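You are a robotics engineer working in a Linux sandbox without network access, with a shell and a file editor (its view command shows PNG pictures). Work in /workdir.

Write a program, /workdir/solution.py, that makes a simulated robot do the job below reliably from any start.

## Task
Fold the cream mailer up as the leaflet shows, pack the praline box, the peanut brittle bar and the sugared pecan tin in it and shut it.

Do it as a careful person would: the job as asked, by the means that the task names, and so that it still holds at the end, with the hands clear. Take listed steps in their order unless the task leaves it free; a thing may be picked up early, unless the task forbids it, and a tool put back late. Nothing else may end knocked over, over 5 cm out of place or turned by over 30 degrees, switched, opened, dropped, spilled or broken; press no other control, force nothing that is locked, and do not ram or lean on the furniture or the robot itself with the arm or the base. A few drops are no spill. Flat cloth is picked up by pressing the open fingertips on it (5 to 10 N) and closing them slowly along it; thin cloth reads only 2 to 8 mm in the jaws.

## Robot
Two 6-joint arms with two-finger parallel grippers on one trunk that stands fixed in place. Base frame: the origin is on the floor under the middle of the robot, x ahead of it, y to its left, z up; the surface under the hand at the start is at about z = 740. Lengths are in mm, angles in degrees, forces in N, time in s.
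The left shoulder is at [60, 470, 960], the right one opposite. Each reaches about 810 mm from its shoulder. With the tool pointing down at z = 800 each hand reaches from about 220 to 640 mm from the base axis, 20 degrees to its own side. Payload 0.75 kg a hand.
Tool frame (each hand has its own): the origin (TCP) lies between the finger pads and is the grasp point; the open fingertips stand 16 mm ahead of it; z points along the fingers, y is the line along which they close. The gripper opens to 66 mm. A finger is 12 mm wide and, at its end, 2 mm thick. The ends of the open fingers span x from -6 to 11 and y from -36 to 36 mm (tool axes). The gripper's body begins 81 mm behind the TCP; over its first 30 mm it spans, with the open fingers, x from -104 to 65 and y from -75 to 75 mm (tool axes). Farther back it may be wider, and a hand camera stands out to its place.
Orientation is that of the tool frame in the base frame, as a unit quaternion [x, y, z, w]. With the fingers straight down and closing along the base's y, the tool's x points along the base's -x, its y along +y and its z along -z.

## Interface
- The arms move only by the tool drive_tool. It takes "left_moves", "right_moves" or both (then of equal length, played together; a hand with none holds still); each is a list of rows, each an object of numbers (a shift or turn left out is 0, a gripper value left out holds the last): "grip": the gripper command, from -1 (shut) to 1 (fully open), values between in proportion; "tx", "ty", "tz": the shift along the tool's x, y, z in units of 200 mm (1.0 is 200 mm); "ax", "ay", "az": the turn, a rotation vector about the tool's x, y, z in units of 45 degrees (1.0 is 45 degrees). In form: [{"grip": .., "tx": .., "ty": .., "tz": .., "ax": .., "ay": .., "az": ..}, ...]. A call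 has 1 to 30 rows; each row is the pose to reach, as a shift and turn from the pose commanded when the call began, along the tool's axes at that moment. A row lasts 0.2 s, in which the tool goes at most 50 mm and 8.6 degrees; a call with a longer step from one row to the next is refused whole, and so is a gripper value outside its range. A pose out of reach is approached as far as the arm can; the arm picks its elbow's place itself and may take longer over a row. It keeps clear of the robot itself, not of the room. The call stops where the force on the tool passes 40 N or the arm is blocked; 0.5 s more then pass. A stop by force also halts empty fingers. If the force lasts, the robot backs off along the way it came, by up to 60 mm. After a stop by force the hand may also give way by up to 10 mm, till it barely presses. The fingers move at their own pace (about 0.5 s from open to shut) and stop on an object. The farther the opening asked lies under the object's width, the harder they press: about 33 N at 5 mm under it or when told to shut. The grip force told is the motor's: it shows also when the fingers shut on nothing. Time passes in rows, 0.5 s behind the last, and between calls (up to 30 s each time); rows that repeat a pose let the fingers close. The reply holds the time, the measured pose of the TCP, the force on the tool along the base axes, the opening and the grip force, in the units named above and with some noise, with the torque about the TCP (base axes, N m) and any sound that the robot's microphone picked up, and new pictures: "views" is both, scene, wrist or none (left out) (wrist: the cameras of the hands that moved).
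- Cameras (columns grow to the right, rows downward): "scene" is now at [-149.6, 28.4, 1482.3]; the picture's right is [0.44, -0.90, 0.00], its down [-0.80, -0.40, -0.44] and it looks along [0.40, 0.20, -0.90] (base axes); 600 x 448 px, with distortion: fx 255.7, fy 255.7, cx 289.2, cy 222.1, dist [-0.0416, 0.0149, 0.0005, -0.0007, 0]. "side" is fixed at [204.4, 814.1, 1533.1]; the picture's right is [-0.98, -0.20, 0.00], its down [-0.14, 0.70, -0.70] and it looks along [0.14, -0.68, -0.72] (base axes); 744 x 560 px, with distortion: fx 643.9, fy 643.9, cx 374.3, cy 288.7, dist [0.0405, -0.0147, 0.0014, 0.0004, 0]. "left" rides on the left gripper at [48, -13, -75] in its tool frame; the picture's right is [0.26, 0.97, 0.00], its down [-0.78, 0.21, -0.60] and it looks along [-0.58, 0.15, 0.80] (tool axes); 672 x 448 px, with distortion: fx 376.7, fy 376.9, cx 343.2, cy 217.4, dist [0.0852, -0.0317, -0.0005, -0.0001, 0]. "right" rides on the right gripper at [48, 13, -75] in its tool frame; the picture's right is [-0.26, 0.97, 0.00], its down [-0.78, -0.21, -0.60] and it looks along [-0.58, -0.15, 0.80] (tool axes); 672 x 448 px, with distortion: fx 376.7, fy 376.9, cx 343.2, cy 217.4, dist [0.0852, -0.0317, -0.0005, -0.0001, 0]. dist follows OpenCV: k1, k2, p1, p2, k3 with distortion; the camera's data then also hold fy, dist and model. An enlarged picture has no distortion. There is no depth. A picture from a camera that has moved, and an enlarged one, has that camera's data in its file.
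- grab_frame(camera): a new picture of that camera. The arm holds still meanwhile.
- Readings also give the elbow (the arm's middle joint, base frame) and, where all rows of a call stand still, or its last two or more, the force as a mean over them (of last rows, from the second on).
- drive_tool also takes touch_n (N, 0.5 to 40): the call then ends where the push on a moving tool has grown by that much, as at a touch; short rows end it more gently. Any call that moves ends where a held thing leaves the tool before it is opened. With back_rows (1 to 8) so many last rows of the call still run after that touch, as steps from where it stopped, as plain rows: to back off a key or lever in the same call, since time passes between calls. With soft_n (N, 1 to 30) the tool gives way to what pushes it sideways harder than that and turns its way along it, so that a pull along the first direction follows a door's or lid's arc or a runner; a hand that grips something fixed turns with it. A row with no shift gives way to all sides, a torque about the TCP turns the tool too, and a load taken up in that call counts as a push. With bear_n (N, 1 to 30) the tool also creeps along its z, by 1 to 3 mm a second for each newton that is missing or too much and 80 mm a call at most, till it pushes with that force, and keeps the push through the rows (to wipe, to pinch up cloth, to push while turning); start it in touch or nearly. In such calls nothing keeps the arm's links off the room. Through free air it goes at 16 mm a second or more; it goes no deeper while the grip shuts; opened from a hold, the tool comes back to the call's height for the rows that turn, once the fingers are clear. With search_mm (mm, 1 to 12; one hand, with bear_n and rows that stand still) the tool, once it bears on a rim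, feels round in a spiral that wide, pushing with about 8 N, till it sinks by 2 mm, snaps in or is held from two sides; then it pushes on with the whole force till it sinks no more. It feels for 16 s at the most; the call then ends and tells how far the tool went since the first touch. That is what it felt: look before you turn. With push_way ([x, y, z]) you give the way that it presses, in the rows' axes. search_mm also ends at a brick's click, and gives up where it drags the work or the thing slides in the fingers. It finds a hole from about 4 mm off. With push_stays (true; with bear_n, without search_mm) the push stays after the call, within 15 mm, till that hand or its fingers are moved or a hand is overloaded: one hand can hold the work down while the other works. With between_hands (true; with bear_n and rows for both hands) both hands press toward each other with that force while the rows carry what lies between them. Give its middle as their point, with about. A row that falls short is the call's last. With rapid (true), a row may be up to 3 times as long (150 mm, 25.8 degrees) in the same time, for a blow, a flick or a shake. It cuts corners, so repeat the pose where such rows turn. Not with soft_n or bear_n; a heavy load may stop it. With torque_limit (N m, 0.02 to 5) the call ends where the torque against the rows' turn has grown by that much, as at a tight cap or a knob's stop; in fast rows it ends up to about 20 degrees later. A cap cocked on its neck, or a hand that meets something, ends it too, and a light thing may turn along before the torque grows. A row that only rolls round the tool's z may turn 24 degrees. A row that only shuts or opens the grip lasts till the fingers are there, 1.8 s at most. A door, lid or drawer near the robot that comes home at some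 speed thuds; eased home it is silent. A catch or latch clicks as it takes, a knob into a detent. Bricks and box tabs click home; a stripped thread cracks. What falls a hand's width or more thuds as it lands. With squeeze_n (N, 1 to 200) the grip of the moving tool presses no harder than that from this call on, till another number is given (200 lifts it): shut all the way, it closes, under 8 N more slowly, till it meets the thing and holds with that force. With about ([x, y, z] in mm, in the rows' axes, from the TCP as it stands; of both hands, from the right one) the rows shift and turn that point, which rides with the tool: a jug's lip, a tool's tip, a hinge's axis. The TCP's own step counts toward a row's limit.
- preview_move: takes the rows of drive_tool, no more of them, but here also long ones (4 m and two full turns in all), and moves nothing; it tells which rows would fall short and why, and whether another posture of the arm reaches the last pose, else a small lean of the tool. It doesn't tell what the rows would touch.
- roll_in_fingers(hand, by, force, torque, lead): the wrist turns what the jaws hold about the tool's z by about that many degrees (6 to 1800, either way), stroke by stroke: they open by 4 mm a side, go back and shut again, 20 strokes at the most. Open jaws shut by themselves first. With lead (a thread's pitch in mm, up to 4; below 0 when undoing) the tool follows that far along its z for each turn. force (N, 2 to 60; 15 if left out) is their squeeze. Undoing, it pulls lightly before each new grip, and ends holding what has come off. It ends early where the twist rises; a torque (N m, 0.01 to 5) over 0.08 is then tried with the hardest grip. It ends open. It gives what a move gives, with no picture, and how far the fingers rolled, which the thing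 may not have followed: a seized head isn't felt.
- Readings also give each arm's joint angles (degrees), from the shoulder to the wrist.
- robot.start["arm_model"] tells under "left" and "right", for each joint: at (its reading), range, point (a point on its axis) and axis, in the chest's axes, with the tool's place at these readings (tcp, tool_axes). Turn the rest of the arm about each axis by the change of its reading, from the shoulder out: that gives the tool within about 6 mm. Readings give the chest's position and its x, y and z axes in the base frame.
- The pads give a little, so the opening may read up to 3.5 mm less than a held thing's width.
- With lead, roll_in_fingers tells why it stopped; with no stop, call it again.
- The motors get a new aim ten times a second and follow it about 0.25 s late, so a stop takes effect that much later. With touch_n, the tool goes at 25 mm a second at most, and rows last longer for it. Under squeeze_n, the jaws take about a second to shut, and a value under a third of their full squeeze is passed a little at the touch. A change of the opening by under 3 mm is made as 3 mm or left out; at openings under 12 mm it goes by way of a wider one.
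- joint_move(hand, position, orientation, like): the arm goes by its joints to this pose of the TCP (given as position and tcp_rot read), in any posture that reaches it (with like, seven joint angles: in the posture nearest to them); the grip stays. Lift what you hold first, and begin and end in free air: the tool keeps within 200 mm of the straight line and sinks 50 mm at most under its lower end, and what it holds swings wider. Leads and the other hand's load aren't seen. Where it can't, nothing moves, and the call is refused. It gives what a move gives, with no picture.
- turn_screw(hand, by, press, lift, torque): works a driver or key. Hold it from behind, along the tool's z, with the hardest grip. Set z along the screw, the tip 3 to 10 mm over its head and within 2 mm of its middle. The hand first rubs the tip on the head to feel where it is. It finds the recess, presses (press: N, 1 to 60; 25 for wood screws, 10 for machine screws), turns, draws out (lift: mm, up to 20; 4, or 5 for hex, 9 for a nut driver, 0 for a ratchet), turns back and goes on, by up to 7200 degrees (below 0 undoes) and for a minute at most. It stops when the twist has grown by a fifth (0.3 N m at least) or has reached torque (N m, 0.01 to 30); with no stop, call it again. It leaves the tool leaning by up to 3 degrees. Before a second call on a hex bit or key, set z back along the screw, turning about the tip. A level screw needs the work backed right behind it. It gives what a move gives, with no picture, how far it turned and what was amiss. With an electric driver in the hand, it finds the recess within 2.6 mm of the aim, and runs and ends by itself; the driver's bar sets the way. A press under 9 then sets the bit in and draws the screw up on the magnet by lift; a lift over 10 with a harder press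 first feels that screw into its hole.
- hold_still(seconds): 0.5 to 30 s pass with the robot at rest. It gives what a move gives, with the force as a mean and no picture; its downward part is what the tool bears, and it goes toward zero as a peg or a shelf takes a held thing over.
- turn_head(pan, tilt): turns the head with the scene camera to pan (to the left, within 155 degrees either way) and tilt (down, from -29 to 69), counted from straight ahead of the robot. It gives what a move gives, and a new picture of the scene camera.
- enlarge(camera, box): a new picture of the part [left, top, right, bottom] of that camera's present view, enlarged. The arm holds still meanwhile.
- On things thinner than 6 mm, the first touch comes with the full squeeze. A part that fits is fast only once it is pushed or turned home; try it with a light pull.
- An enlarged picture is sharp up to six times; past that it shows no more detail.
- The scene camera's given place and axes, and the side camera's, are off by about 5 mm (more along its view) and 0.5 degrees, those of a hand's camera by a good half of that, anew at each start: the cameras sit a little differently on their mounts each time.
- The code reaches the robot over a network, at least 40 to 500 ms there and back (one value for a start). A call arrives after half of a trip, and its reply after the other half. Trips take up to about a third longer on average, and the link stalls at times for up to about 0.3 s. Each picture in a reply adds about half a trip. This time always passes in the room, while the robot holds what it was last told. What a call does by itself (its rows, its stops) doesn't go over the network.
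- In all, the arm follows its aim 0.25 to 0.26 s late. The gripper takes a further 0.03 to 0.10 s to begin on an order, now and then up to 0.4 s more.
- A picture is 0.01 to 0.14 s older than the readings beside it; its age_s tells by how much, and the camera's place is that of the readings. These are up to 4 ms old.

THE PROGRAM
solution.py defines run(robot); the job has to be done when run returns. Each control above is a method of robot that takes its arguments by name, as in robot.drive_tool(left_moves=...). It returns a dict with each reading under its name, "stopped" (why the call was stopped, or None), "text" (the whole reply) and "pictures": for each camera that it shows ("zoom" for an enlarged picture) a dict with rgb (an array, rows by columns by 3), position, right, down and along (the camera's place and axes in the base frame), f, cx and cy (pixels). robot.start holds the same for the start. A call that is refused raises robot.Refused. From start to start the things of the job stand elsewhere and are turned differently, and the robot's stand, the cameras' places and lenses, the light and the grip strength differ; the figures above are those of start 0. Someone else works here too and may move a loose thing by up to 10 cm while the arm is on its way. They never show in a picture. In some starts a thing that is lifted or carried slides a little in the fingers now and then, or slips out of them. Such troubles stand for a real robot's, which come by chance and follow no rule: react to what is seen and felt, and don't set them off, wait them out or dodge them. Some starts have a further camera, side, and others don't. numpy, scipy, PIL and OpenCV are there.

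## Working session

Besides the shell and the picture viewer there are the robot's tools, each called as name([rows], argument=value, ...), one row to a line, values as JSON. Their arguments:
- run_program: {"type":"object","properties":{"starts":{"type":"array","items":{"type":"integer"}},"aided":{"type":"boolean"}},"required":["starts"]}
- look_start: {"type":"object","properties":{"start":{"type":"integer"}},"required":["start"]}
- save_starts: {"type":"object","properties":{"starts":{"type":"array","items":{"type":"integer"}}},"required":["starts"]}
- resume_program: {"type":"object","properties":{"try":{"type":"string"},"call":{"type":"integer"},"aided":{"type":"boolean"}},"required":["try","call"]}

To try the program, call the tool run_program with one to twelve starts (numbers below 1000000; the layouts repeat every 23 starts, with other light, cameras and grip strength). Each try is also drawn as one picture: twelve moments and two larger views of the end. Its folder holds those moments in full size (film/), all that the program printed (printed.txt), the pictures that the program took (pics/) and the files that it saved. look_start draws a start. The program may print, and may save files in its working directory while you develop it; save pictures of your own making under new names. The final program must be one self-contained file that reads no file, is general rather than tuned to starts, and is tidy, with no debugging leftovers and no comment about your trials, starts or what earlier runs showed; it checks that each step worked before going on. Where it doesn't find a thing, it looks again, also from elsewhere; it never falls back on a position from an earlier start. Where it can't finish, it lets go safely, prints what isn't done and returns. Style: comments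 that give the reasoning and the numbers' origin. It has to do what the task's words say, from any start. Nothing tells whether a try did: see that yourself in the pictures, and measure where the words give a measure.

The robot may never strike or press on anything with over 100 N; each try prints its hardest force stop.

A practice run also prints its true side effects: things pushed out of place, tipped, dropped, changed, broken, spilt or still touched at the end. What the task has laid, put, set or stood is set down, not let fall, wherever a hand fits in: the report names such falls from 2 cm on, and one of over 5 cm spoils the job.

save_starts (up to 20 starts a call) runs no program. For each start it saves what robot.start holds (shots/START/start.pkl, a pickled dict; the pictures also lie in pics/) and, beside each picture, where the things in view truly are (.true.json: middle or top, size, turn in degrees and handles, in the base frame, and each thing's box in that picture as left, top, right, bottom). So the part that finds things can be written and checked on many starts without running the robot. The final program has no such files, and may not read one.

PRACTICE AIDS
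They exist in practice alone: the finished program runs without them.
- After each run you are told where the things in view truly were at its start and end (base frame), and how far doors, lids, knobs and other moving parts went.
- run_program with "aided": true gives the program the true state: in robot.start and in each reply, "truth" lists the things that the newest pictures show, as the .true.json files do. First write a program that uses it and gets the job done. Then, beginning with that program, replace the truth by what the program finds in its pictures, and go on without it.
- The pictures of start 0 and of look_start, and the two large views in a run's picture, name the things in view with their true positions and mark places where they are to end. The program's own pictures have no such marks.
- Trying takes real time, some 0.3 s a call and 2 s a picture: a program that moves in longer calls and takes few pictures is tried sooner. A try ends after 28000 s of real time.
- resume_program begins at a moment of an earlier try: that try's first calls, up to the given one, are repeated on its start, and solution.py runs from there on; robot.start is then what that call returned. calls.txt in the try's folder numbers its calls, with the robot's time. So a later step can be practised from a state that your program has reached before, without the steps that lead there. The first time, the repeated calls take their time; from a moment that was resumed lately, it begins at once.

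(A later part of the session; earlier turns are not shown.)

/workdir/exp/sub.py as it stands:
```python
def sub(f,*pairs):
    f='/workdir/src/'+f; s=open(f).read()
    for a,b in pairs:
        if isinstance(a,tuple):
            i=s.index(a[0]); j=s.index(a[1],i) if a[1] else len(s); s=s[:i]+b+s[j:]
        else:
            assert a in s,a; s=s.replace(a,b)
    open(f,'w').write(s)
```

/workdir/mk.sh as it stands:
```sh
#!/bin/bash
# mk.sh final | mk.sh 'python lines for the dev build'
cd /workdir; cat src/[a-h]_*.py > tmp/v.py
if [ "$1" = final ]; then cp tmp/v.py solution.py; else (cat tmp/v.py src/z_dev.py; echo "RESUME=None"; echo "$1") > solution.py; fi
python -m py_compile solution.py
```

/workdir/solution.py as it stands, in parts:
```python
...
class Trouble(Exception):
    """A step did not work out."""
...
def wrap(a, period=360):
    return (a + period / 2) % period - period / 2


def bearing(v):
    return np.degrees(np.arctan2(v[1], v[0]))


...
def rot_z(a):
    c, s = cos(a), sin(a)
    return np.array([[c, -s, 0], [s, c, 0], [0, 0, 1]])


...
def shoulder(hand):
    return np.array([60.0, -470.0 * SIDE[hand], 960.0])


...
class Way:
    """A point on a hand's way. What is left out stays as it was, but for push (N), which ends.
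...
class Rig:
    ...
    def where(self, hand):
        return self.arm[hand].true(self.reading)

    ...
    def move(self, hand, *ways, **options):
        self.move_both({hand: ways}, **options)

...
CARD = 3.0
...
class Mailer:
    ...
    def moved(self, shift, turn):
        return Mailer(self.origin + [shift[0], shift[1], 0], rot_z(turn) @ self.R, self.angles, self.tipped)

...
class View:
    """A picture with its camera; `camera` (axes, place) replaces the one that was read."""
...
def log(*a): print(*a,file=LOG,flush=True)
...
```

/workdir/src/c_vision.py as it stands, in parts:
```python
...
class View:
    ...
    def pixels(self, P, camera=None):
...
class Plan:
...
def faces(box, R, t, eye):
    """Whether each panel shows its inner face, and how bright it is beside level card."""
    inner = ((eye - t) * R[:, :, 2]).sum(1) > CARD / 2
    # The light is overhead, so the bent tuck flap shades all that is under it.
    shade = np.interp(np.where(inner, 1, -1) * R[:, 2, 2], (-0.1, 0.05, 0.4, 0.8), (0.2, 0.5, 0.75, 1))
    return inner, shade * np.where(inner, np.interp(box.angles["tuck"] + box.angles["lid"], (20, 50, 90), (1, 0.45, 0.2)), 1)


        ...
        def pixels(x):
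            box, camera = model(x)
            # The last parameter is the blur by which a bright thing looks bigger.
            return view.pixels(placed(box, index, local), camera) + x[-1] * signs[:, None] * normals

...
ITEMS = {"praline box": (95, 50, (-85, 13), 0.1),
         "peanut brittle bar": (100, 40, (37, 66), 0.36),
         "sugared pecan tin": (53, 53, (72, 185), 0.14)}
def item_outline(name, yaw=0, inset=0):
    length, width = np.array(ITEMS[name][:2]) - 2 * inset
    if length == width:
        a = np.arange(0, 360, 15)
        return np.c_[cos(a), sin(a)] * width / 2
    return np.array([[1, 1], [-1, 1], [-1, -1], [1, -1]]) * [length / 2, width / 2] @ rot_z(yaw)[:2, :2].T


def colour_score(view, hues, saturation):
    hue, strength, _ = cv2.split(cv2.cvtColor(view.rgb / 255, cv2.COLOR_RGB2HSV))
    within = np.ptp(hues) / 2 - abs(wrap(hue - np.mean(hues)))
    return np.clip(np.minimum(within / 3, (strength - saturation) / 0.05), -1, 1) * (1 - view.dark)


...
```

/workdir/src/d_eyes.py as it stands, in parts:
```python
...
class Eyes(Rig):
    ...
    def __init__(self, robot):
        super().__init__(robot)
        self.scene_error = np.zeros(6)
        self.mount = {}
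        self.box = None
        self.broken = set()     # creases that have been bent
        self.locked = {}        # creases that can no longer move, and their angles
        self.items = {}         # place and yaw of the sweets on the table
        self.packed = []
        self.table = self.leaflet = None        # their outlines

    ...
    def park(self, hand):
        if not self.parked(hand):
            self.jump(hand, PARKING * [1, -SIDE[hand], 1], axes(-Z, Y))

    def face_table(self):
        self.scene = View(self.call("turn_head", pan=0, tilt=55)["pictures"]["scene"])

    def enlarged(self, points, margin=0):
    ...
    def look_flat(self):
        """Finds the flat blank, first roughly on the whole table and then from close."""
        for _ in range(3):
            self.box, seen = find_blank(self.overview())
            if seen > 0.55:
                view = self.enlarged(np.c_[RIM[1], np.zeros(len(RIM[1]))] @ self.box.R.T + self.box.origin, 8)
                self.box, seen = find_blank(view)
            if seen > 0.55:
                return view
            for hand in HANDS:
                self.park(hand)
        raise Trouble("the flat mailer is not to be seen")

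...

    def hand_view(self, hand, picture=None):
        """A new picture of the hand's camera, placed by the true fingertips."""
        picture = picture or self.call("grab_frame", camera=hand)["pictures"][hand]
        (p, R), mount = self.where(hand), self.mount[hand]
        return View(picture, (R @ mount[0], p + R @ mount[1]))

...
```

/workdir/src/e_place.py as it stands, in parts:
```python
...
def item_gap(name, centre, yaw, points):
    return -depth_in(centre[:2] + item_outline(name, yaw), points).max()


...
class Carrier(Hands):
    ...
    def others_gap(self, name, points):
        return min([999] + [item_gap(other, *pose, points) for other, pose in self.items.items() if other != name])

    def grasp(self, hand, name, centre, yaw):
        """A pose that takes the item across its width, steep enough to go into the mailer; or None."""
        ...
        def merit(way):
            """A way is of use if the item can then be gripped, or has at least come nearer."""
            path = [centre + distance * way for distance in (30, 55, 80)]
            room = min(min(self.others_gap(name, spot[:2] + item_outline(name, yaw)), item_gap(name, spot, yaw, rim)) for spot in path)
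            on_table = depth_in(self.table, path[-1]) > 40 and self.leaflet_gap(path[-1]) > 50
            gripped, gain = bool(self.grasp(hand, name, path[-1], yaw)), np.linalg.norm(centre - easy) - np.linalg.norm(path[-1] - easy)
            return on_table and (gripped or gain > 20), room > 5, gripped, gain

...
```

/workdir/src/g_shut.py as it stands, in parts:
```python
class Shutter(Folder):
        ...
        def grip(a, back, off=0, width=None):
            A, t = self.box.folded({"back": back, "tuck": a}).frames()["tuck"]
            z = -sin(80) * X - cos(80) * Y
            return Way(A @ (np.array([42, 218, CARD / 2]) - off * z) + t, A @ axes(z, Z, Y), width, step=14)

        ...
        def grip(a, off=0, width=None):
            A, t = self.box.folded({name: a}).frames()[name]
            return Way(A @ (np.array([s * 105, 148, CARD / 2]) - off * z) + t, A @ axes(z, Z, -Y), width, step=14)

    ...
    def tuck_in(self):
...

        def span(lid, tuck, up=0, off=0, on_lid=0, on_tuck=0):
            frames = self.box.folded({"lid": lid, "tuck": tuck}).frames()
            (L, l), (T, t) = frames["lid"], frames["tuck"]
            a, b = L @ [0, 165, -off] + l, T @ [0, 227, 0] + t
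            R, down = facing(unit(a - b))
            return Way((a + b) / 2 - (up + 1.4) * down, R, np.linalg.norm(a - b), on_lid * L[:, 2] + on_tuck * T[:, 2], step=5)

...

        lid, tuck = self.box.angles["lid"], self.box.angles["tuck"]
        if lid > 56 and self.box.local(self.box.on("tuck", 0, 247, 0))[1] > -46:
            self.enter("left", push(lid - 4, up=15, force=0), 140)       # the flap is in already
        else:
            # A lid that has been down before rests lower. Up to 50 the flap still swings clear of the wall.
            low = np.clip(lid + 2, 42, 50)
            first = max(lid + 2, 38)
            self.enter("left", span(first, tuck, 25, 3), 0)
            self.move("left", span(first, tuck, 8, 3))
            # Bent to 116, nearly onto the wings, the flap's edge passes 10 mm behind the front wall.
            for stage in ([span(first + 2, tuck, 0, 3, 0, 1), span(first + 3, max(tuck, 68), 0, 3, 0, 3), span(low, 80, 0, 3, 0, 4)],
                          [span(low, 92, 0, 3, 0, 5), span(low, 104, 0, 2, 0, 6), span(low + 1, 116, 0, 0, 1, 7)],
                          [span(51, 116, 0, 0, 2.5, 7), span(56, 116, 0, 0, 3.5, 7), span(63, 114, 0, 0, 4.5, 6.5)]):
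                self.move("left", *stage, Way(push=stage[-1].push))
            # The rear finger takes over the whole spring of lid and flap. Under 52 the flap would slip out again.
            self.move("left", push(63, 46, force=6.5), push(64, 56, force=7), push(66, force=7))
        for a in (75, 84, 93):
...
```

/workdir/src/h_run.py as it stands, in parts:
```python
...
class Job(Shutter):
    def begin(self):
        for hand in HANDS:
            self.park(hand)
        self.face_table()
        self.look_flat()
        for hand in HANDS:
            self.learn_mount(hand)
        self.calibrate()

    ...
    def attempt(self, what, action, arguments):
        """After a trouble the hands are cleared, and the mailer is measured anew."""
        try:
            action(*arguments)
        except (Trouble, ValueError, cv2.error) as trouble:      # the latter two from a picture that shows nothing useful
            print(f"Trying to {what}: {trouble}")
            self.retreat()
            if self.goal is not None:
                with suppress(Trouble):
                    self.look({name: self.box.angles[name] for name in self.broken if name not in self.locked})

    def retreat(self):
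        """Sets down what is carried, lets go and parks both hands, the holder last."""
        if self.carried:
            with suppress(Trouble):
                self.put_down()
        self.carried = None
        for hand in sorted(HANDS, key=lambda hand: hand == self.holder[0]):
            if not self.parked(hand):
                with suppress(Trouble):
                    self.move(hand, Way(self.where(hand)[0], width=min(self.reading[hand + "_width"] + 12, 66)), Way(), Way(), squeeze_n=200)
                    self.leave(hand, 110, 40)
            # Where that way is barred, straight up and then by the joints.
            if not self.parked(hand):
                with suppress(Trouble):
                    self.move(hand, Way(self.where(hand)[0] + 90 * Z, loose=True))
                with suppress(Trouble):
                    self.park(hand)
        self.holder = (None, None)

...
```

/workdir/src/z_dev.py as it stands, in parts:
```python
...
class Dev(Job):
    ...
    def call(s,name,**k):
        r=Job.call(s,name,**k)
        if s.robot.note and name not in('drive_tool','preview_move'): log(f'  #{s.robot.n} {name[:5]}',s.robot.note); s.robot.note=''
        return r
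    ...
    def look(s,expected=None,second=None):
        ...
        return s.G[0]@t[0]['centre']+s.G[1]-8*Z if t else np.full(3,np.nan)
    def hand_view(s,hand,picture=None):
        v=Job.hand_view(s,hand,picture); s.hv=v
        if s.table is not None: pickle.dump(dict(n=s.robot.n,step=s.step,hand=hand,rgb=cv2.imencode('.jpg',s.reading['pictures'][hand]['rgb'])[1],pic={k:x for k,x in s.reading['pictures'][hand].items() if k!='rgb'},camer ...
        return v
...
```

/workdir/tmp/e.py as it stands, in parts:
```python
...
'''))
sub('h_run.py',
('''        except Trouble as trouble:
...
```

run_program(starts=[105], aided=true)

```text
start 105: the program ran to its end; ended at 76 s after 80 calls; force stops 0; side effects: none; picture: runs/080_start105/film.png
truly, at the start (base frame, mm): cream mailer middle [370.0, 71.0, 741.0], turned -88.0 degrees; praline box middle [413.0, 461.0, 748.0], turned 78.0 degrees; cream mailer inside top [374.0, 71.0, 743.0], turned -88.0 degrees; peanut brittle bar middle [644.0, -88.0, 748.0], turned -5.0 degrees; sugared pecan tin middle [520.0, -260.0, 748.0], turned -15.0 degrees; cream mailer right inner wall middle [378.0, -122.0, 741.0], turned to -0.0 degrees (shut 90.0, open 0.0); cream mailer left outer wall middle [365.0, 196.0, 741.0], turned to -0.0 degrees (shut 90.0, open 0.0); cream mailer left wall top middle [363.0, 231.0, 741.0], turned to -0.0 degrees (shut 90.0, open 0.0); cream mailer right wall top middle [377.0, -89.0, 741.0], turned to -0.0 degrees (shut 90.0, open 0.0); cream mailer left inner wall middle [362.0, 265.0, 741.0], turned to -0.0 degrees (shut 90.0, open 0.0); cream mailer right outer wall middle [375.0, -54.0, 741.0], turned to -0.0 degrees (shut 90.0, open 0.0); cream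 mailer right front ear middle [301.0, -41.0, 741.0], turned to -0.0 degrees (shut 90.0, open 0.0); cream mailer left back ear middle [439.0, 183.0, 741.0], turned to 0.0 degrees (shut 90.0, open 0.0); cream mailer left front ear middle [292.0, 177.0, 741.0], turned to -0.0 degrees (shut 90.0, open 0.0); cream mailer right back ear middle [448.0, -35.0, 741.0], turned to 0.0 degrees (shut 90.0, open 0.0); cream mailer back wall middle [446.0, 74.0, 741.0], turned to -0.0 degrees (shut 90.0, open 0.0)
truly, at the end (base frame, mm): cream mailer middle [371.0, 10.0, 742.0], turned -90.0 degrees; praline box middle [413.0, 461.0, 748.0], turned 78.0 degrees; cream mailer inside top [375.0, 10.0, 743.0], turned -90.0 degrees; peanut brittle bar middle [711.0, -93.0, 748.0], turned -6.0 degrees; sugared pecan tin middle [520.0, -260.0, 748.0], turned -15.0 degrees; cream mailer left inner wall middle [371.0, 203.0, 742.0], turned to 0.0 degrees (shut 90.0, open 0.0); cream mailer right inner wall middle [371.0, -184.0, 742.0], turned to -0.0 degrees (shut 90.0, open 0.0); cream mailer left wall top middle [371.0, 169.0, 742.0], turned to 0.1 degrees (shut 90.0, open 0.0); cream mailer right wall top middle [371.0, -150.0, 742.0], turned to 0.1 degrees (shut 90.0, open 0.0); cream mailer left outer wall middle [371.0, 135.0, 742.0], turned to 0.0 degrees (shut 90.0, open 0.0); cream mailer left front ear middle [297.0, 118.0, 742.0], turned to 0.0 degrees (shut 90.0, open 0.0); cream mailer right outer wall middle [371.0, -115.0, 742.0], turned to -0.0 degrees (shut 90.0, open 0.0); cream mailer right front ear middle [297.0, -99.0, 742.0], turned to 0.0 degrees (shut 90.0, open 0.0)
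truly, parts that move: cream mailer right inner wall turns from 90 (shut) to 0 (open) degrees: -0 at the start, -0 to -0 on the way, -0 at the end; cream mailer left outer wall turns from 90 (shut) to 0 (open) degrees: -0 at the start, -0 to -0 on the way, 0 at the end; cream mailer left wall top turns from 90 (shut) to 0 (open) degrees: -0 at the start, -0 to 0.1 on the way, 0.1 at the end; cream mailer right wall top turns from 90 (shut) to 0 (open) degrees: -0 at the start, -0 to 0.1 on the way, 0.1 at the end; cream mailer left inner wall turns from 90 (shut) to 0 (open) degrees: -0 at the start, -0 to -0 on the way, 0 at the end; cream mailer right outer wall turns from 90 (shut) to 0 (open) degrees: -0 at the start, -0 to -0 on the way, -0 at the end; cream mailer right front ear turns from 90 (shut) to 0 (open) degrees: -0 at the start, -0 to -0 on the way, 0 at the end; cream mailer left back ear turns from 90 (shut) to 0 (open) degrees: 0 at the start, 0 to 0 on the way, 0 at the end
stopped at crease the back wall
```

```bash
cd /workdir && cut -c1-190 runs/080_start105/log.txt | head -70
```

```text
== #0 t0 find the mailer
  #1 joint  mailer[370 71  1 -88  0] box[413 461  8 78  0] bar[644 -88  8 -5  0] tin[ 520 -260  8 -15  0]
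CAL [ 0.3  0.7 -0.6 -0.7 -1.2  0.2] [-0.5  0.7 -1.   1.5 -0.6  1.3] [ 0.2  0.  -0.2  0.9  0.8  8.2] (array([6.7, 0.1]), np.float64(0.1))
== #43 t41 lay the blank straight
  #49 place R 165,227,27 e-3,-0,1 w0 |
  #51 feel_down R 164,228,19 e-4,0,4 w0 |
  #53 press R 165,227,19 e0,-0,-0 w0 |
  #55 place R 172,294,19 e-2,-2,-0 w0 | bar[711 -93  8 -6  0]
  #57 lift_off R 172,295,82 e0,1,3 w0 |
  #65 drag L -124,0,13 e1,0,-0 w0 R 123,-2,14 e-2,-2,1 w0 |
  #67 feel_down L -124,-0,3 e1,-0,1 w0 R 124,-2,5 e-1,-2,3 w0 |
  #69 feel_down L -124,-0,3 e1,-0,5 w0 |
  #71 drag L -55,4,3 e-2,2,0 w0 R 195,-13,4 e0,-2,-1 w0 | mailer[371 11  1 -90  0]
  #73 drag L -55,4,3 e-4,4,1 w0 R 196,-13,4 e2,-3,-1 w0 |
== #80 t76 crease the back wall
END t76 real 86
```

```bash
cd /workdir && ./mk.sh 'RESUME=("080_start105",80)'
```

```text
(no output)
```

resume_program(try="080_start105", call=80, aided=true)

```text
start 105: the program ran to its end; ended at 977 s after 597 calls; force stops 0; side effects: none; picture: runs/081_start105/film.png
truly, at the start (base frame, mm): cream mailer middle [370.0, 71.0, 741.0], turned -88.0 degrees; praline box middle [413.0, 461.0, 748.0], turned 78.0 degrees; cream mailer inside top [374.0, 71.0, 743.0], turned -88.0 degrees; peanut brittle bar middle [644.0, -88.0, 748.0], turned -5.0 degrees; sugared pecan tin middle [520.0, -260.0, 748.0], turned -15.0 degrees; cream mailer right inner wall middle [378.0, -122.0, 741.0], turned to -0.0 degrees (shut 90.0, open 0.0); cream mailer left outer wall middle [365.0, 196.0, 741.0], turned to -0.0 degrees (shut 90.0, open 0.0); cream mailer left wall top middle [363.0, 231.0, 741.0], turned to -0.0 degrees (shut 90.0, open 0.0); cream mailer right wall top middle [377.0, -89.0, 741.0], turned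 to -0.0 degrees (shut 90.0, open 0.0); cream mailer left inner wall middle [362.0, 265.0, 741.0], turned to -0.0 degrees (shut 90.0, open 0.0); cream mailer right outer wall middle [375.0, -54.0, 741.0], turned to -0.0 degrees (shut 90.0, open 0.0); cream mailer right front ear middle [301.0, -41.0, 741.0], turned to -0.0 degrees (shut 90.0, open 0.0); cream mailer left back ear middle [439.0, 183.0, 741.0], turned to 0.0 degrees (shut 90.0, open 0.0); cream mailer left front ear middle [292.0, 177.0, 741.0], turned to -0.0 degrees (shut 90.0, open 0.0); cream mailer right back ear middle [448.0, -35.0, 741.0], turned to 0.0 degrees (shut 90.0, open 0.0); cream mailer back wall middle [446.0, 74.0, 741.0], turned to -0.0 degrees (shut 90.0, open 0.0)
truly, at the end (base frame, mm): cream mailer middle [364.0, 13.0, 741.0], turned -88.0 degrees; praline box middle [377.0, 13.0, 751.0], turned -88.0 degrees; cream mailer inside top [368.0, 13.0, 743.0], turned -88.0 degrees; peanut brittle bar middle [371.0, 17.0, 767.0], turned 91.0 degrees; sugared pecan tin middle [371.0, 15.0, 783.0], turned 52.0 degrees; cream mailer left wall top middle [362.0, 103.0, 805.0], turned to 88.1 degrees (shut 90.0, open 0.0); cream mailer left front ear middle [336.0, 102.0, 772.0], turned to 89.3 degrees (shut 90.0, open 0.0); cream mailer left outer wall middle [362.0, 106.0, 773.0], turned to 89.6 degrees (shut 90.0, open 0.0); cream mailer left inner wall middle [362.0, 99.0, 774.0], turned to 91.3 degrees (shut 90.0, open 0.0); cream mailer left lid wing middle [364.0, 93.0, 780.0], turned to 93.9 degrees (shut 90.0, open 0.0); cream mailer left back ear middle [386.0, 104.0, 771.0], turned to 89.3 degrees (shut 90.0, open 0.0); cream mailer right wall top middle [367.0, -77.0,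 805.0], turned to 89.4 degrees (shut 90.0, open 0.0)
truly, parts that move: cream mailer right inner wall turns from 90 (shut) to 0 (open) degrees: -0 at the start, -0 to 109.4 on the way, 90 at the end; cream mailer left outer wall turns from 90 (shut) to 0 (open) degrees: -0 at the start, -0 to 90.5 on the way, 89.6 at the end; cream mailer left wall top turns from 90 (shut) to 0 (open) degrees: -0 at the start, -0 to 91.2 on the way, 88.1 at the end; cream mailer right wall top turns from 90 (shut) to 0 (open) degrees: -0 at the start, -0 to 90.9 on the way, 89.4 at the end; cream mailer left inner wall turns from 90 (shut) to 0 (open) degrees: -0 at the start, -0 to 103.4 on the way, 91.3 at the end; cream mailer right outer wall turns from 90 (shut) to 0 (open) degrees: -0 at the start, -0 to 90.4 on the way, 89.6 at the end; cream mailer right front ear turns from 90 (shut) to 0 (open) degrees: -0 at the start, -9.1 to 138.4 on the way, 89.3 at the end; cream mailer left back ear turns from 90 (shut) to 0 (open) degrees: 0 at the start, -9 to 135.3 on the way, 89.3 at the end
The mailer is folded, packed and shut.
```

```bash
cd /workdir && awk '/== #.*pack the peanut/{p=1} /== #.*pack the sugared/{p=0} p' runs/081_start105/log.txt | cut -c1-190 | head -50
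```

```text
== #456 t676 pack the peanut brittle bar
  #457 SEE q0.97 [373.9  12.3] -90.0  ERR [-0.9  0.2] -0.1  (0s)
  #458 PULL right peanut brittle bar [718. -92. 740.] 175 true [717.9 -92.5 740. ]
  #461 pull R 106,305,28 e-3,-1,2 w0 |
  #463 feel_down R 106,305,18 e-3,-1,3 w0 |
  #465 press R 107,305,18 e0,0,-0 w0 |
  #467 pull R 174,263,18 e-2,-2,0 w0 | bar[ 668 -151  8  8  0]
  #471 PULL right peanut brittle bar [ 674. -150.  740.] 7 true [ 674.  -150.5  740. ]
  #474 pull R 163,297,22 e1,-4,-4 w0 |
  #476 feel_down R 161,301,18 e-1,0,3 w0 |
  #478 press R 162,302,17 e0,1,-0 w0 |
  #480 pull R 200,232,17 e-1,-1,0 w0 | bar[ 597 -190  8  9  0]
  #487 pick R 207,175,55 e-2,1,2 w66 |
  #491 pick R 200,226,6 e-1,-0,2 w66 |
  #493 grip R 200,229,6 e-2,3,2 w40 | bar[ 597 -188  8  10  0]
  #496 grip R 199,229,35 e-0,-0,-1 w40 | bar[ 597 -188  37  9  0]
  #496 GRIP True (array([ 5.8, -0. ,  4.9]), 'true off', array([ 6. ,  0.3, -0.4]))
  #498 put_in R 205,7,35 e0,-0,-1 w40 | bar[ 374 -195  37  89  0]
  #499 SEE q0.97 [373.8  12.3] -90.0  ERR [-1.   0.3] -0.0  (0s)
  #500 SLID False true off [ 0.5  2.9 -0.5]
  #502 put_in R -5,8,88 e-1,1,0 w40 | bar[376 16 91 89  0]
  #504 set_down R -4,7,25 e0,-0,1 w40 | bar[375 16 27 89  0]
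  #506 set_down R -4,5,24 e1,-2,-1 w45 |
  #508 put_in R 1,-2,97 e1,-2,-3 w45 |
  #512 SEE q0.96 [375.1  12.4] -90.0  ERR [0.3 0.2] -0.1  (0s)
  #512 INSIDE [-4.  7. 19.] true [-3.7  6.7 19. ]
```

```bash
cd /workdir && python - <<'E'
import sys; sys.path.insert(0,'exp')
from sub import sub
sub('d_eyes.py',('''        self.scene_error = np.zeros(6)
''','''        self.scene_error = np.zeros(6)
        self.pans = [0, 12, -12]
'''),
('''        self.scene = View(self.call("turn_head", pan=0, tilt=55)["pictures"]["scene"])
''','''        """Straight ahead at first. Each further call turns the head, for a look from elsewhere."""
        self.scene = View(self.call("turn_head", pan=self.pans[0], tilt=55)["pictures"]["scene"])
        self.pans.append(self.pans.pop(0))
'''),
('''                self.park(hand)
        raise Trouble("the flat mailer is not to be seen")''','''                self.park(hand)
            self.face_table()
        raise Trouble("the flat mailer is not to be seen")'''),
('''    def hand_view(self, hand, picture=None):
        """A new picture of the hand's camera, placed by the true fingertips."""
        picture = picture or self.call("grab_frame", camera=hand)["pictures"][hand]
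''','''    def look_again(self):
        """After a trouble any broken crease may have moved."""
        for _ in self.pans:
            with suppress(Trouble):
                return self.look({name: self.box.angles[name] for name in self.broken if name not in self.locked})
            self.face_table()
        return None

    def hand_view(self, hand):
        """A new picture of the hand's camera, placed by the true fingertips."""
        picture = self.call("grab_frame", camera=hand)["pictures"][hand]
'''),
('''        for _ in self.pans:
            with suppress(Trouble):
                return self.look({name: self.box.angles[name] for name in self.broken if name not in self.locked})
            self.face_table()
        return None
''','''        for _ in range(3):
            with suppress(Trouble):
                self.look({name: self.box.angles[name] for name in self.broken if name not in self.locked})
                return
            self.face_table()
'''))
sub('h_run.py',('''                with suppress(Trouble):
                    self.look({name: self.box.angles[name] for name in self.broken if name not in self.locked})
''','''                self.look_again()
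'''),
('''                    self.move(hand, Way(self.where(hand)[0], width=min(self.reading[hand + "_width"] + 12, 66)), Way(), Way(), squeeze_n=200)
''','''                    wider = min(self.reading[hand + "_width"] + 12, 66)
                    self.move(hand, Way(self.where(hand)[0], width=wider), Way(), Way(), squeeze_n=200)
'''))
sub('z_dev.py',('''def hand_view(s,hand,picture=None):
        v=Job.hand_view(s,hand,picture)''','''def hand_view(s,hand):
        v=Job.hand_view(s,hand)'''))
E
grep -n "hand_view(" src/*.py | cut -c1-150; ./mk.sh final; awk 'length>132{print FILENAME": "FNR": "length": "$0}' solution.py; python -m pyflakes solution.py 2>&1 | head; grep -n "== #" runs/078_start127/log.txt | sed -n '2,40p' | cut -d: -f2 | tr '\n' ';'
```

```text
src/d_eyes.py:95:    def hand_view(self, hand):
src/d_eyes.py:125:            view, (p, R) = self.hand_view(hand), self.where(hand)
src/e_place.py:111:            centre, yaw, seen = find_item(self.hand_view(hand), name, *ITEM_RANGE)
src/e_place.py:187:        first, (now, turned, seen) = (find_item(self.hand_view(hand), name, centre - 120, centre + 120) for _ in range(2))
src/e_place.py:201:        (p, R), (length, width), view = self.where(hand), ITEMS[name][:2], self.hand_view(hand)
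src/e_place.py:224:        (p, R), view = self.where(hand), self.hand_view(hand)
src/g_shut.py:229:        side_view = self.hand_view("left")
src/z_dev.py:110:    def hand_view(s,hand):
src/z_dev.py:111:        v=Job.hand_view(s,hand); s.hv=v
solution.py: 658: 135:     normals *= (np.sign((normals * (view.pixels(P + across, camera) - uv)).sum(1)) / (np.linalg.norm(normals, axis=1) + 1e-9))[:, None]
solution.py: 715: 141:         models = [wood] + [(np.log(shade + 0.1) / 0.15, np.interp(shade, (0.2, 0.4), ((card + wood[1]) / 2, card))) for shade in self.SHADES]
solution.py: 723: 133:         for points, shade in sorted(zip(corners, faces(box, R, t, eye)[1]), key=lambda face: -np.linalg.norm(face[0].mean(0) - eye)):
solution.py: 1006: 134:             hidden |= inside & cv2.morphologyEx(np.uint8(colour_score(view, *ITEMS[name][2:]) > 0.9), cv2.MORPH_OPEN, np.ones((3, 3)))
solution.py: 1242: 135:             room = min(min(self.others_gap(name, spot[:2] + item_outline(name, yaw)), item_gap(name, spot, yaw, rim)) for spot in path)
solution.py: 1244: 136:             gripped, gain = bool(self.grasp(hand, name, path[-1], yaw)), np.linalg.norm(centre - easy) - np.linalg.norm(path[-1] - easy)
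solution.py: 1253: 135:         ways = sorted(((merit(way), way) for way in (rot_z(a) @ X for a in range(0, 360, 15))), key=lambda pair: pair[0], reverse=True)
solution.py: 1435: 136:         spots = [(s * x, y, CARD) for s in (-1, 1) for x, y in ((65, 0), (125, 0), (190, 0), (65, 75), (60, 150), (65, -75), (30, 220))]
solution.py: 1468: 135:             ways[hand] = [Way(places[0], push=-7 * Z)] + [Way(p, R, push=pull) for p, (_, R), pull in zip(places[1:], path[1:], pulls)]
solution.py: 1916: 138:         rolls = [bearing(q - shoulder(hand)) + wrap(bearing(-A[:, 0]) - bearing(q - shoulder(hand))) for q, A in ((p, held), (beside, R))]
solution.py: 1959: 135:         self.move("right", *[grip(a, np.interp(a - bent, (0, 40), (rest, 92))) for a in (10, 20, 30, 45, 60, 75, 90, 100) if a > bent])
solution.py: 2059: 133:             for stage in ([span(first + 2, tuck, 0, 3, 0, 1), span(first + 3, max(tuck, 68), 0, 3, 0, 3), span(low, 80, 0, 3, 0, 4)],
python3.13: No module named pyflakes
== #43 t49 lay the blank straight;== #109 t117 crease the back wall;== #145 t182 crease the front wall;== #169 t216 fold the front wall up;== #181 t246 fold the back wall up;== #200 t291 fold the left back ear in;== #223 t332 fold the left front ear in;== #235 t359 fold the right back ear in;== #263 t408 fold the right front ear in;== #275 t435 crease the right side;== #296 t467 raise the right side;== #310 t500 lock the right side;== #347 t560 crease the left side;== #381 t606 raise the left side;== #395 t639 lock the left side;== #430 t696 lean the lid back;== #448 t721 pack the praline box;== #481 t764 pack the peanut brittle bar;== #511 t800 pack the sugared pecan tin;== #541 t832 fold the tuck flap;== #564 t870 crease the right wing;== #577 t890 fold the right wing;== #589 t918 crease the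 left wing;== #616 t956 fold the left wing;== #628 t985 crease the lid;== #640 t1011 shut the lid;
```

```bash
cd /workdir && python - <<'E'
import sys; sys.path.insert(0,'exp')
from sub import sub
sub('c_vision.py',('''    normals *= (np.sign((normals * (view.pixels(P + across, camera) - uv)).sum(1)) / (np.linalg.norm(normals, axis=1) + 1e-9))[:, None]
''','''    out_of_card = np.sign((normals * (view.pixels(P + across, camera) - uv)).sum(1))
    normals *= (out_of_card / (np.linalg.norm(normals, axis=1) + 1e-9))[:, None]
'''),
('''        models = [wood] + [(np.log(shade + 0.1) / 0.15, np.interp(shade, (0.2, 0.4), ((card + wood[1]) / 2, card))) for shade in self.SHADES]
''','''        redness = np.interp(self.SHADES, (0.2, 0.4), ((card + wood[1]) / 2, card))
        models = [wood, *zip(np.log(self.SHADES + 0.1) / 0.15, redness)]
'''),
('''        for points, shade in sorted(zip(corners, faces(box, R, t, eye)[1]), key=lambda face: -np.linalg.norm(face[0].mean(0) - eye)):
''','''        shades = faces(box, R, t, eye)[1]
        for points, shade in sorted(zip(corners, shades), key=lambda face: -np.linalg.norm(face[0].mean(0) - eye)):
'''))
sub('d_eyes.py',('''            hidden |= inside & cv2.morphologyEx(np.uint8(colour_score(view, *ITEMS[name][2:]) > 0.9), cv2.MORPH_OPEN, np.ones((3, 3)))
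''','''            wrapper = np.uint8(colour_score(view, *ITEMS[name][2:]) > 0.9)
            hidden |= inside & cv2.morphologyEx(wrapper, cv2.MORPH_OPEN, np.ones((3, 3)))
'''))
sub('e_place.py',('''            room = min(min(self.others_gap(name, spot[:2] + item_outline(name, yaw)), item_gap(name, spot, yaw, rim)) for spot in path)
''','''            room = min(min(self.others_gap(name, spot[:2] + item_outline(name, yaw)), item_gap(name, spot, yaw, rim))
                       for spot in path)
'''),
('''            gripped, gain = bool(self.grasp(hand, name, path[-1], yaw)), np.linalg.norm(centre - easy) - np.linalg.norm(path[-1] - easy)
''','''            gripped = bool(self.grasp(hand, name, path[-1], yaw))
            gain = np.linalg.norm(centre - easy) - np.linalg.norm(path[-1] - easy)
'''),
('''        ways = sorted(((merit(way), way) for way in (rot_z(a) @ X for a in range(0, 360, 15))), key=lambda pair: pair[0], reverse=True)
''','''        ways = [rot_z(a) @ X for a in range(0, 360, 15)]
        ways = sorted(zip(map(merit, ways), ways), key=lambda pair: pair[0], reverse=True)
'''),
('''        spots = [(s * x, y, CARD) for s in (-1, 1) for x, y in ((65, 0), (125, 0), (190, 0), (65, 75), (60, 150), (65, -75), (30, 220))]
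''','''        on_panels = ((65, 0), (125, 0), (190, 0), (65, 75), (60, 150), (65, -75), (30, 220))
        spots = [(s * x, y, CARD) for s in (-1, 1) for x, y in on_panels]
'''),
('''            ways[hand] = [Way(places[0], push=-7 * Z)] + [Way(p, R, push=pull) for p, (_, R), pull in zip(places[1:], path[1:], pulls)]
''','''            ways[hand] = [Way(places[0], push=-7 * Z),
                          *[Way(p, R, push=pull) for p, (_, R), pull in zip(places[1:], path[1:], pulls)]]
'''))
sub('g_shut.py',('''        rolls = [bearing(q - shoulder(hand)) + wrap(bearing(-A[:, 0]) - bearing(q - shoulder(hand))) for q, A in ((p, held), (beside, R))]
''','''        aways = [bearing(q - shoulder(hand)) for q in (p, beside)]
        rolls = [away + wrap(bearing(-A[:, 0]) - away) for away, A in zip(aways, (held, R))]
'''),
('''        self.move("right", *[grip(a, np.interp(a - bent, (0, 40), (rest, 92))) for a in (10, 20, 30, 45, 60, 75, 90, 100) if a > bent])
''','''        self.move("right", *[grip(a, np.interp(a - bent, (0, 40), (rest, 92)))
                             for a in (10, 20, 30, 45, 60, 75, 90, 100) if a > bent])
'''),
('''            for stage in ([span(first + 2, tuck, 0, 3, 0, 1), span(first + 3, max(tuck, 68), 0, 3, 0, 3), span(low, 80, 0, 3, 0, 4)],
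                          [span(low, 92, 0, 3, 0, 5), span(low, 104, 0, 2, 0, 6), span(low + 1, 116, 0, 0, 1, 7)],
                          [span(51, 116, 0, 0, 2.5, 7), span(56, 116, 0, 0, 3.5, 7), span(63, 114, 0, 0, 4.5, 6.5)]):
                self.move("left", *stage, Way(push=stage[-1].push))
''','''            # Each point gives the lid's and the flap's angle, the finger's gap to the lid, and the push on lid and flap.
            for stage in (((first + 2, tuck, 3, 0, 1), (first + 3, max(tuck, 68), 3, 0, 3), (low, 80, 3, 0, 4)),
                          ((low, 92, 3, 0, 5), (low, 104, 2, 0, 6), (low + 1, 116, 0, 1, 7)),
                          ((51, 116, 0, 2.5, 7), (56, 116, 0, 3.5, 7), (63, 114, 0, 4.5, 6.5))):
                ways = [span(*point) for point in stage]
                self.move("left", *ways, Way(push=ways[-1].push))
'''),
('def span(lid, tuck, up=0, off=0, on_lid=0, on_tuck=0):','def span(lid, tuck, off, on_lid=0, on_tuck=0, up=0):'),
('span(first, tuck, 25, 3)','span(first, tuck, 3, up=25)'),('span(first, tuck, 8, 3)','span(first, tuck, 3, up=8)'))
E
./mk.sh final; awk 'length>132{print FILENAME": "FNR": "length}' solution.py; python dry.py 2>&1 | tail -n 8
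./mk.sh 'RESUME=("078_start127",395)
_att=Dev.attempt
def attempt(s,what,step,arguments):
    if what in("lock the left side","pack the praline box","fold the tuck flap","crease the lid"):
        if what=="lock the left side": s.pans=[12,-12,0]
        s.face_table(); log("HEAD",s.pans[-1])
        if what!="lock the left side": s.look_again()
    _att(s,what,step,arguments)
Dev.attempt=attempt'
```

```text
373 0 -90 0
    crease the front wall {'other': 12} ('dummy', 'dummy', array([17., 22., 88.]))
    fold the front wall up {'other': 7} ('f+1', 'rail', array([-15.,  -9.,  84.]))
```

resume_program(try="078_start127", call=395, aided=true)

```text
start 127: the program ran to its end; ended at 1076 s after 288 calls; force stops 0; side effects: none; picture: runs/082_start127/film.png
truly, at the start (base frame, mm): cream mailer middle [362.0, -49.0, 741.0], turned -104.0 degrees; praline box middle [536.0, 154.0, 748.0], turned -32.0 degrees; cream mailer inside top [365.0, -50.0, 743.0], turned -104.0 degrees; peanut brittle bar middle [440.0, -444.0, 748.0], turned -101.0 degrees; sugared pecan tin middle [513.0, -302.0, 748.0], turned 0.0 degrees; cream mailer left front ear middle [316.0, 74.0, 741.0], turned to -0.0 degrees (shut 90.0, open 0.0); cream mailer left outer wall middle [391.0, 72.0, 741.0], turned to -0.0 degrees (shut 90.0, open 0.0); cream mailer left wall top middle [399.0, 106.0, 741.0], turned to -0.0 degrees (shut 90.0, open 0.0); cream mailer left inner wall middle [407.0, 139.0, 741.0], turned to -0.0 degrees (shut 90.0, open 0.0); cream mailer front wall middle [289.0, -31.0, 741.0], turned to 0.0 degrees (shut 90.0, open 0.0); cream mailer left back ear middle [459.0, 39.0, 741.0], turned to 0.0 degrees (shut 90.0, open 0.0); cream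 mailer back wall middle [435.0, -67.0, 741.0], turned to -0.0 degrees (shut 90.0, open 0.0); cream mailer left lid wing middle [531.0, 17.0, 741.0], turned to 0.0 degrees (shut 90.0, open 0.0); cream mailer right inner wall middle [316.0, -237.0, 741.0], turned to -0.0 degrees (shut 90.0, open 0.0); cream mailer right front ear middle [264.0, -137.0, 741.0], turned to -0.0 degrees (shut 90.0, open 0.0); cream mailer lid middle [507.0, -84.0, 741.0], turned to -0.0 degrees (shut 90.0, open 0.0)
truly, at the end (base frame, mm): cream mailer middle [373.0, 5.0, 741.0], turned -90.0 degrees; praline box middle [383.0, 5.0, 751.0], turned -90.0 degrees; cream mailer inside top [377.0, 5.0, 743.0], turned -90.0 degrees; peanut brittle bar middle [378.0, 7.0, 767.0], turned -90.0 degrees; sugared pecan tin middle [378.0, 5.0, 783.0], turned 71.0 degrees; cream mailer left wall top middle [373.0, 96.0, 805.0], turned to 88.5 degrees (shut 90.0, open 0.0); cream mailer right wall top middle [373.0, -85.0, 805.0], turned to 89.4 degrees (shut 90.0, open 0.0); cream mailer left front ear middle [348.0, 96.0, 772.0], turned to 89.3 degrees (shut 90.0, open 0.0); cream mailer left outer wall middle [373.0, 99.0, 773.0], turned to 89.6 degrees (shut 90.0, open 0.0); cream mailer right front ear middle [347.0, -85.0, 772.0], turned to 89.3 degrees (shut 90.0, open 0.0); cream mailer right outer wall middle [372.0, -88.0, 773.0], turned to 89.6 degrees (shut 90.0, open 0.0)
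truly, parts that move: cream mailer left front ear turns from 90 (shut) to 0 (open) degrees: -0 at the start, -16.1 to 143.5 on the way, 89.3 at the end; cream mailer left outer wall turns from 90 (shut) to 0 (open) degrees: -0 at the start, -0 to 90.4 on the way, 89.6 at the end; cream mailer left wall top turns from 90 (shut) to 0 (open) degrees: -0 at the start, -0 to 92.6 on the way, 88.5 at the end; cream mailer left inner wall turns from 90 (shut) to 0 (open) degrees: -0 at the start, -0 to 104.5 on the way, 90.8 at the end; cream mailer front wall turns from 90 (shut) to 0 (open) degrees: 0 at the start, 0 to 142.3 on the way, 89.3 at the end; cream mailer left back ear turns from 90 (shut) to 0 (open) degrees: 0 at the start, -8 to 137.3 on the way, 89.3 at the end; cream mailer back wall turns from 90 (shut) to 0 (open) degrees: -0 at the start, -0 to 140.1 on the way, 91 at the end; cream mailer left lid wing turns from 90 (shut) to 0 (open) degrees: 0 at the start, -1.6 to 159.9 on the way, 90.5 at the end
The mailer is folded, packed and shut.
```

```bash
cd /workdir && grep -E "HEAD|SEE|==|TROUBLE|INSIDE|GRIP" runs/082_start127/log.txt | cut -c1-130
```

```text
HEAD 12
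== #396 t640 lock the left side
  #420 SEE q0.96 [376.2  -0.3] -91.6 lo91 lT94 li84 ERR [0.  0.8] -0.1 lT+14 li-14 lbe-7 (2s)
  #431 SEE q0.96 [375.7   2.4] -91.3  ERR [0.3 1. ] -0.1 lbe-7 (0s)
== #431 t697 lean the lid back
  #432 SEE q0.96 [375.7   2.2] -91.2 lT88 li92 lfe90 lbe90 ERR [0.3 0.7] -0.0  (0s)
  #442 SEE q0.94 [376.1   1.4] -91.2  ERR [0.1 0.7] -0.1  (0s)
  #451 SEE q0.92 [376.5   1.2] -91.3 b62 ERR [0.8 0.4] -0.1  (1s)
HEAD -12
  #453 SEE q0.94 [373.6  -0.3] -91.3 b62 ERR [-2.  -1.1] -0.0  (1s)
== #453 t726 pack the praline box
  #457 SEE q0.95 [373.7  -0.6] -91.3  ERR [-1.9 -0.9] 0.1  (0s)
  #470 GRIP True (array([ 2.3, -0. ,  3.1]), 'true off', array([ 1.2, -0.4, -0.4]))
  #473 SEE q0.95 [373.7  -0.6] -91.3  ERR [-2.1 -0.8] 0.0  (0s)
  #486 SEE q0.96 [372.6  -0.4] -91.0  ERR [-2.4 -0.8] -0.0  (0s)
  #486 INSIDE [ 0.8 11.   3. ] true [-0.7 12.5  3. ]
== #486 t769 pack the peanut brittle bar
  #487 SEE q0.95 [372.5  -0.4] -91.0  ERR [-2.5 -0.8] -0.0  (0s)
  #500 GRIP True (array([ 1.1, -0. ,  2.7]), 'true off', array([ 2.6,  3.3, -0.4]))
  #503 SEE q0.95 [372.5  -0.4] -91.0  ERR [-2.6 -0.8] 0.0  (0s)
  #516 SEE q0.94 [373.6  -0.4] -91.0  ERR [-1.4 -0.8] -0.1  (0s)
  #516 INSIDE [-2.1  5.  19. ] true [-2.5  7.4 19. ]
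== #516 t805 pack the sugared pecan tin
  #517 SEE q0.95 [372.5  -0.4] -91.0  ERR [-2.5 -0.8] -0.0  (0s)
  #530 GRIP True (array([2.7, 0. , 4.6]), 'true off', array([ 3.2, -0.5,  0.6]))
  #533 SEE q0.95 [372.4  -0.4] -91.0  ERR [-2.7 -0.7] 0.0  (0s)
  #546 SEE q0.94 [372.2  -0.4] -91.0  ERR [-2.8 -0.8] -0.0  (0s)
  #546 INSIDE [-0.1  7.  35. ] true [-1.5  7.8 35. ]
HEAD 0
  #548 SEE q0.94 [373.9   0.2] -91.0 b62 ERR [-1.  -0.2] -0.1  (1s)
== #548 t840 fold the tuck flap
  #549 SEE q0.94 [374.    0.2] -91.0  ERR [-0.9 -0.2] -0.1  (0s)
  #557 SEE q0.93 [374.2   0.3] -91.1  ERR [-0.8  0.1] -0.1  (0s)
  #571 SEE q0.98 [373.2   0.3] -91.1 b89 D7 K52 ERR [-1.6  0.3] 0.0  (1s)
== #571 t880 crease the right wing
  #584 SEE q0.97 [372.7   0.1] -91.2 rW27 ERR [-1.5  0.2] 0.3  (2s)
== #584 t900 fold the right wing
  #596 SEE q0.75 [373.   -0.1] -91.2 D-2 K72 rW97 ERR [-1.3 -0.1] 0.1 D-9 K+19 (2s)
== #596 t929 crease the left wing
  #600 SEE q0.98 [373.1  -0.3] -91.1 D6 K53 ERR [-1.3 -0.3] 0.2  (0s)
  #610 SEE q0.99 [373.1  -0.3] -91.3  ERR [-1.2 -0.4] 0.1  (0s)
  #623 SEE q0.97 [371.5   0.5] -90.4 lW27 ERR [-1.4 -0.5] -0.0  (1s)
== #623 t968 fold the left wing
  #635 SEE q0.97 [372.9  -0.3] -91.3 lW92 ERR [-1.2 -0.4] 0.3  (1s)
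HEAD 12
  #637 SEE q0.97 [373.8   0.7] -91.4 K54 lW93 rW86 ERR [-0.4  0.6] 0.2 rW-8 (2s)
== #637 t999 crease the lid
  #649 SEE q0.99 [372.9   1.5] -90.6 D35 rW97 ERR [0.8 0.3] -0.1  (1s)
== #649 t1024 shut the lid
  #683 SEE q1.00 [371.    2.1] -90.1 D93 K89 ERR [0.3 0.7] -0.0  (2s)
```

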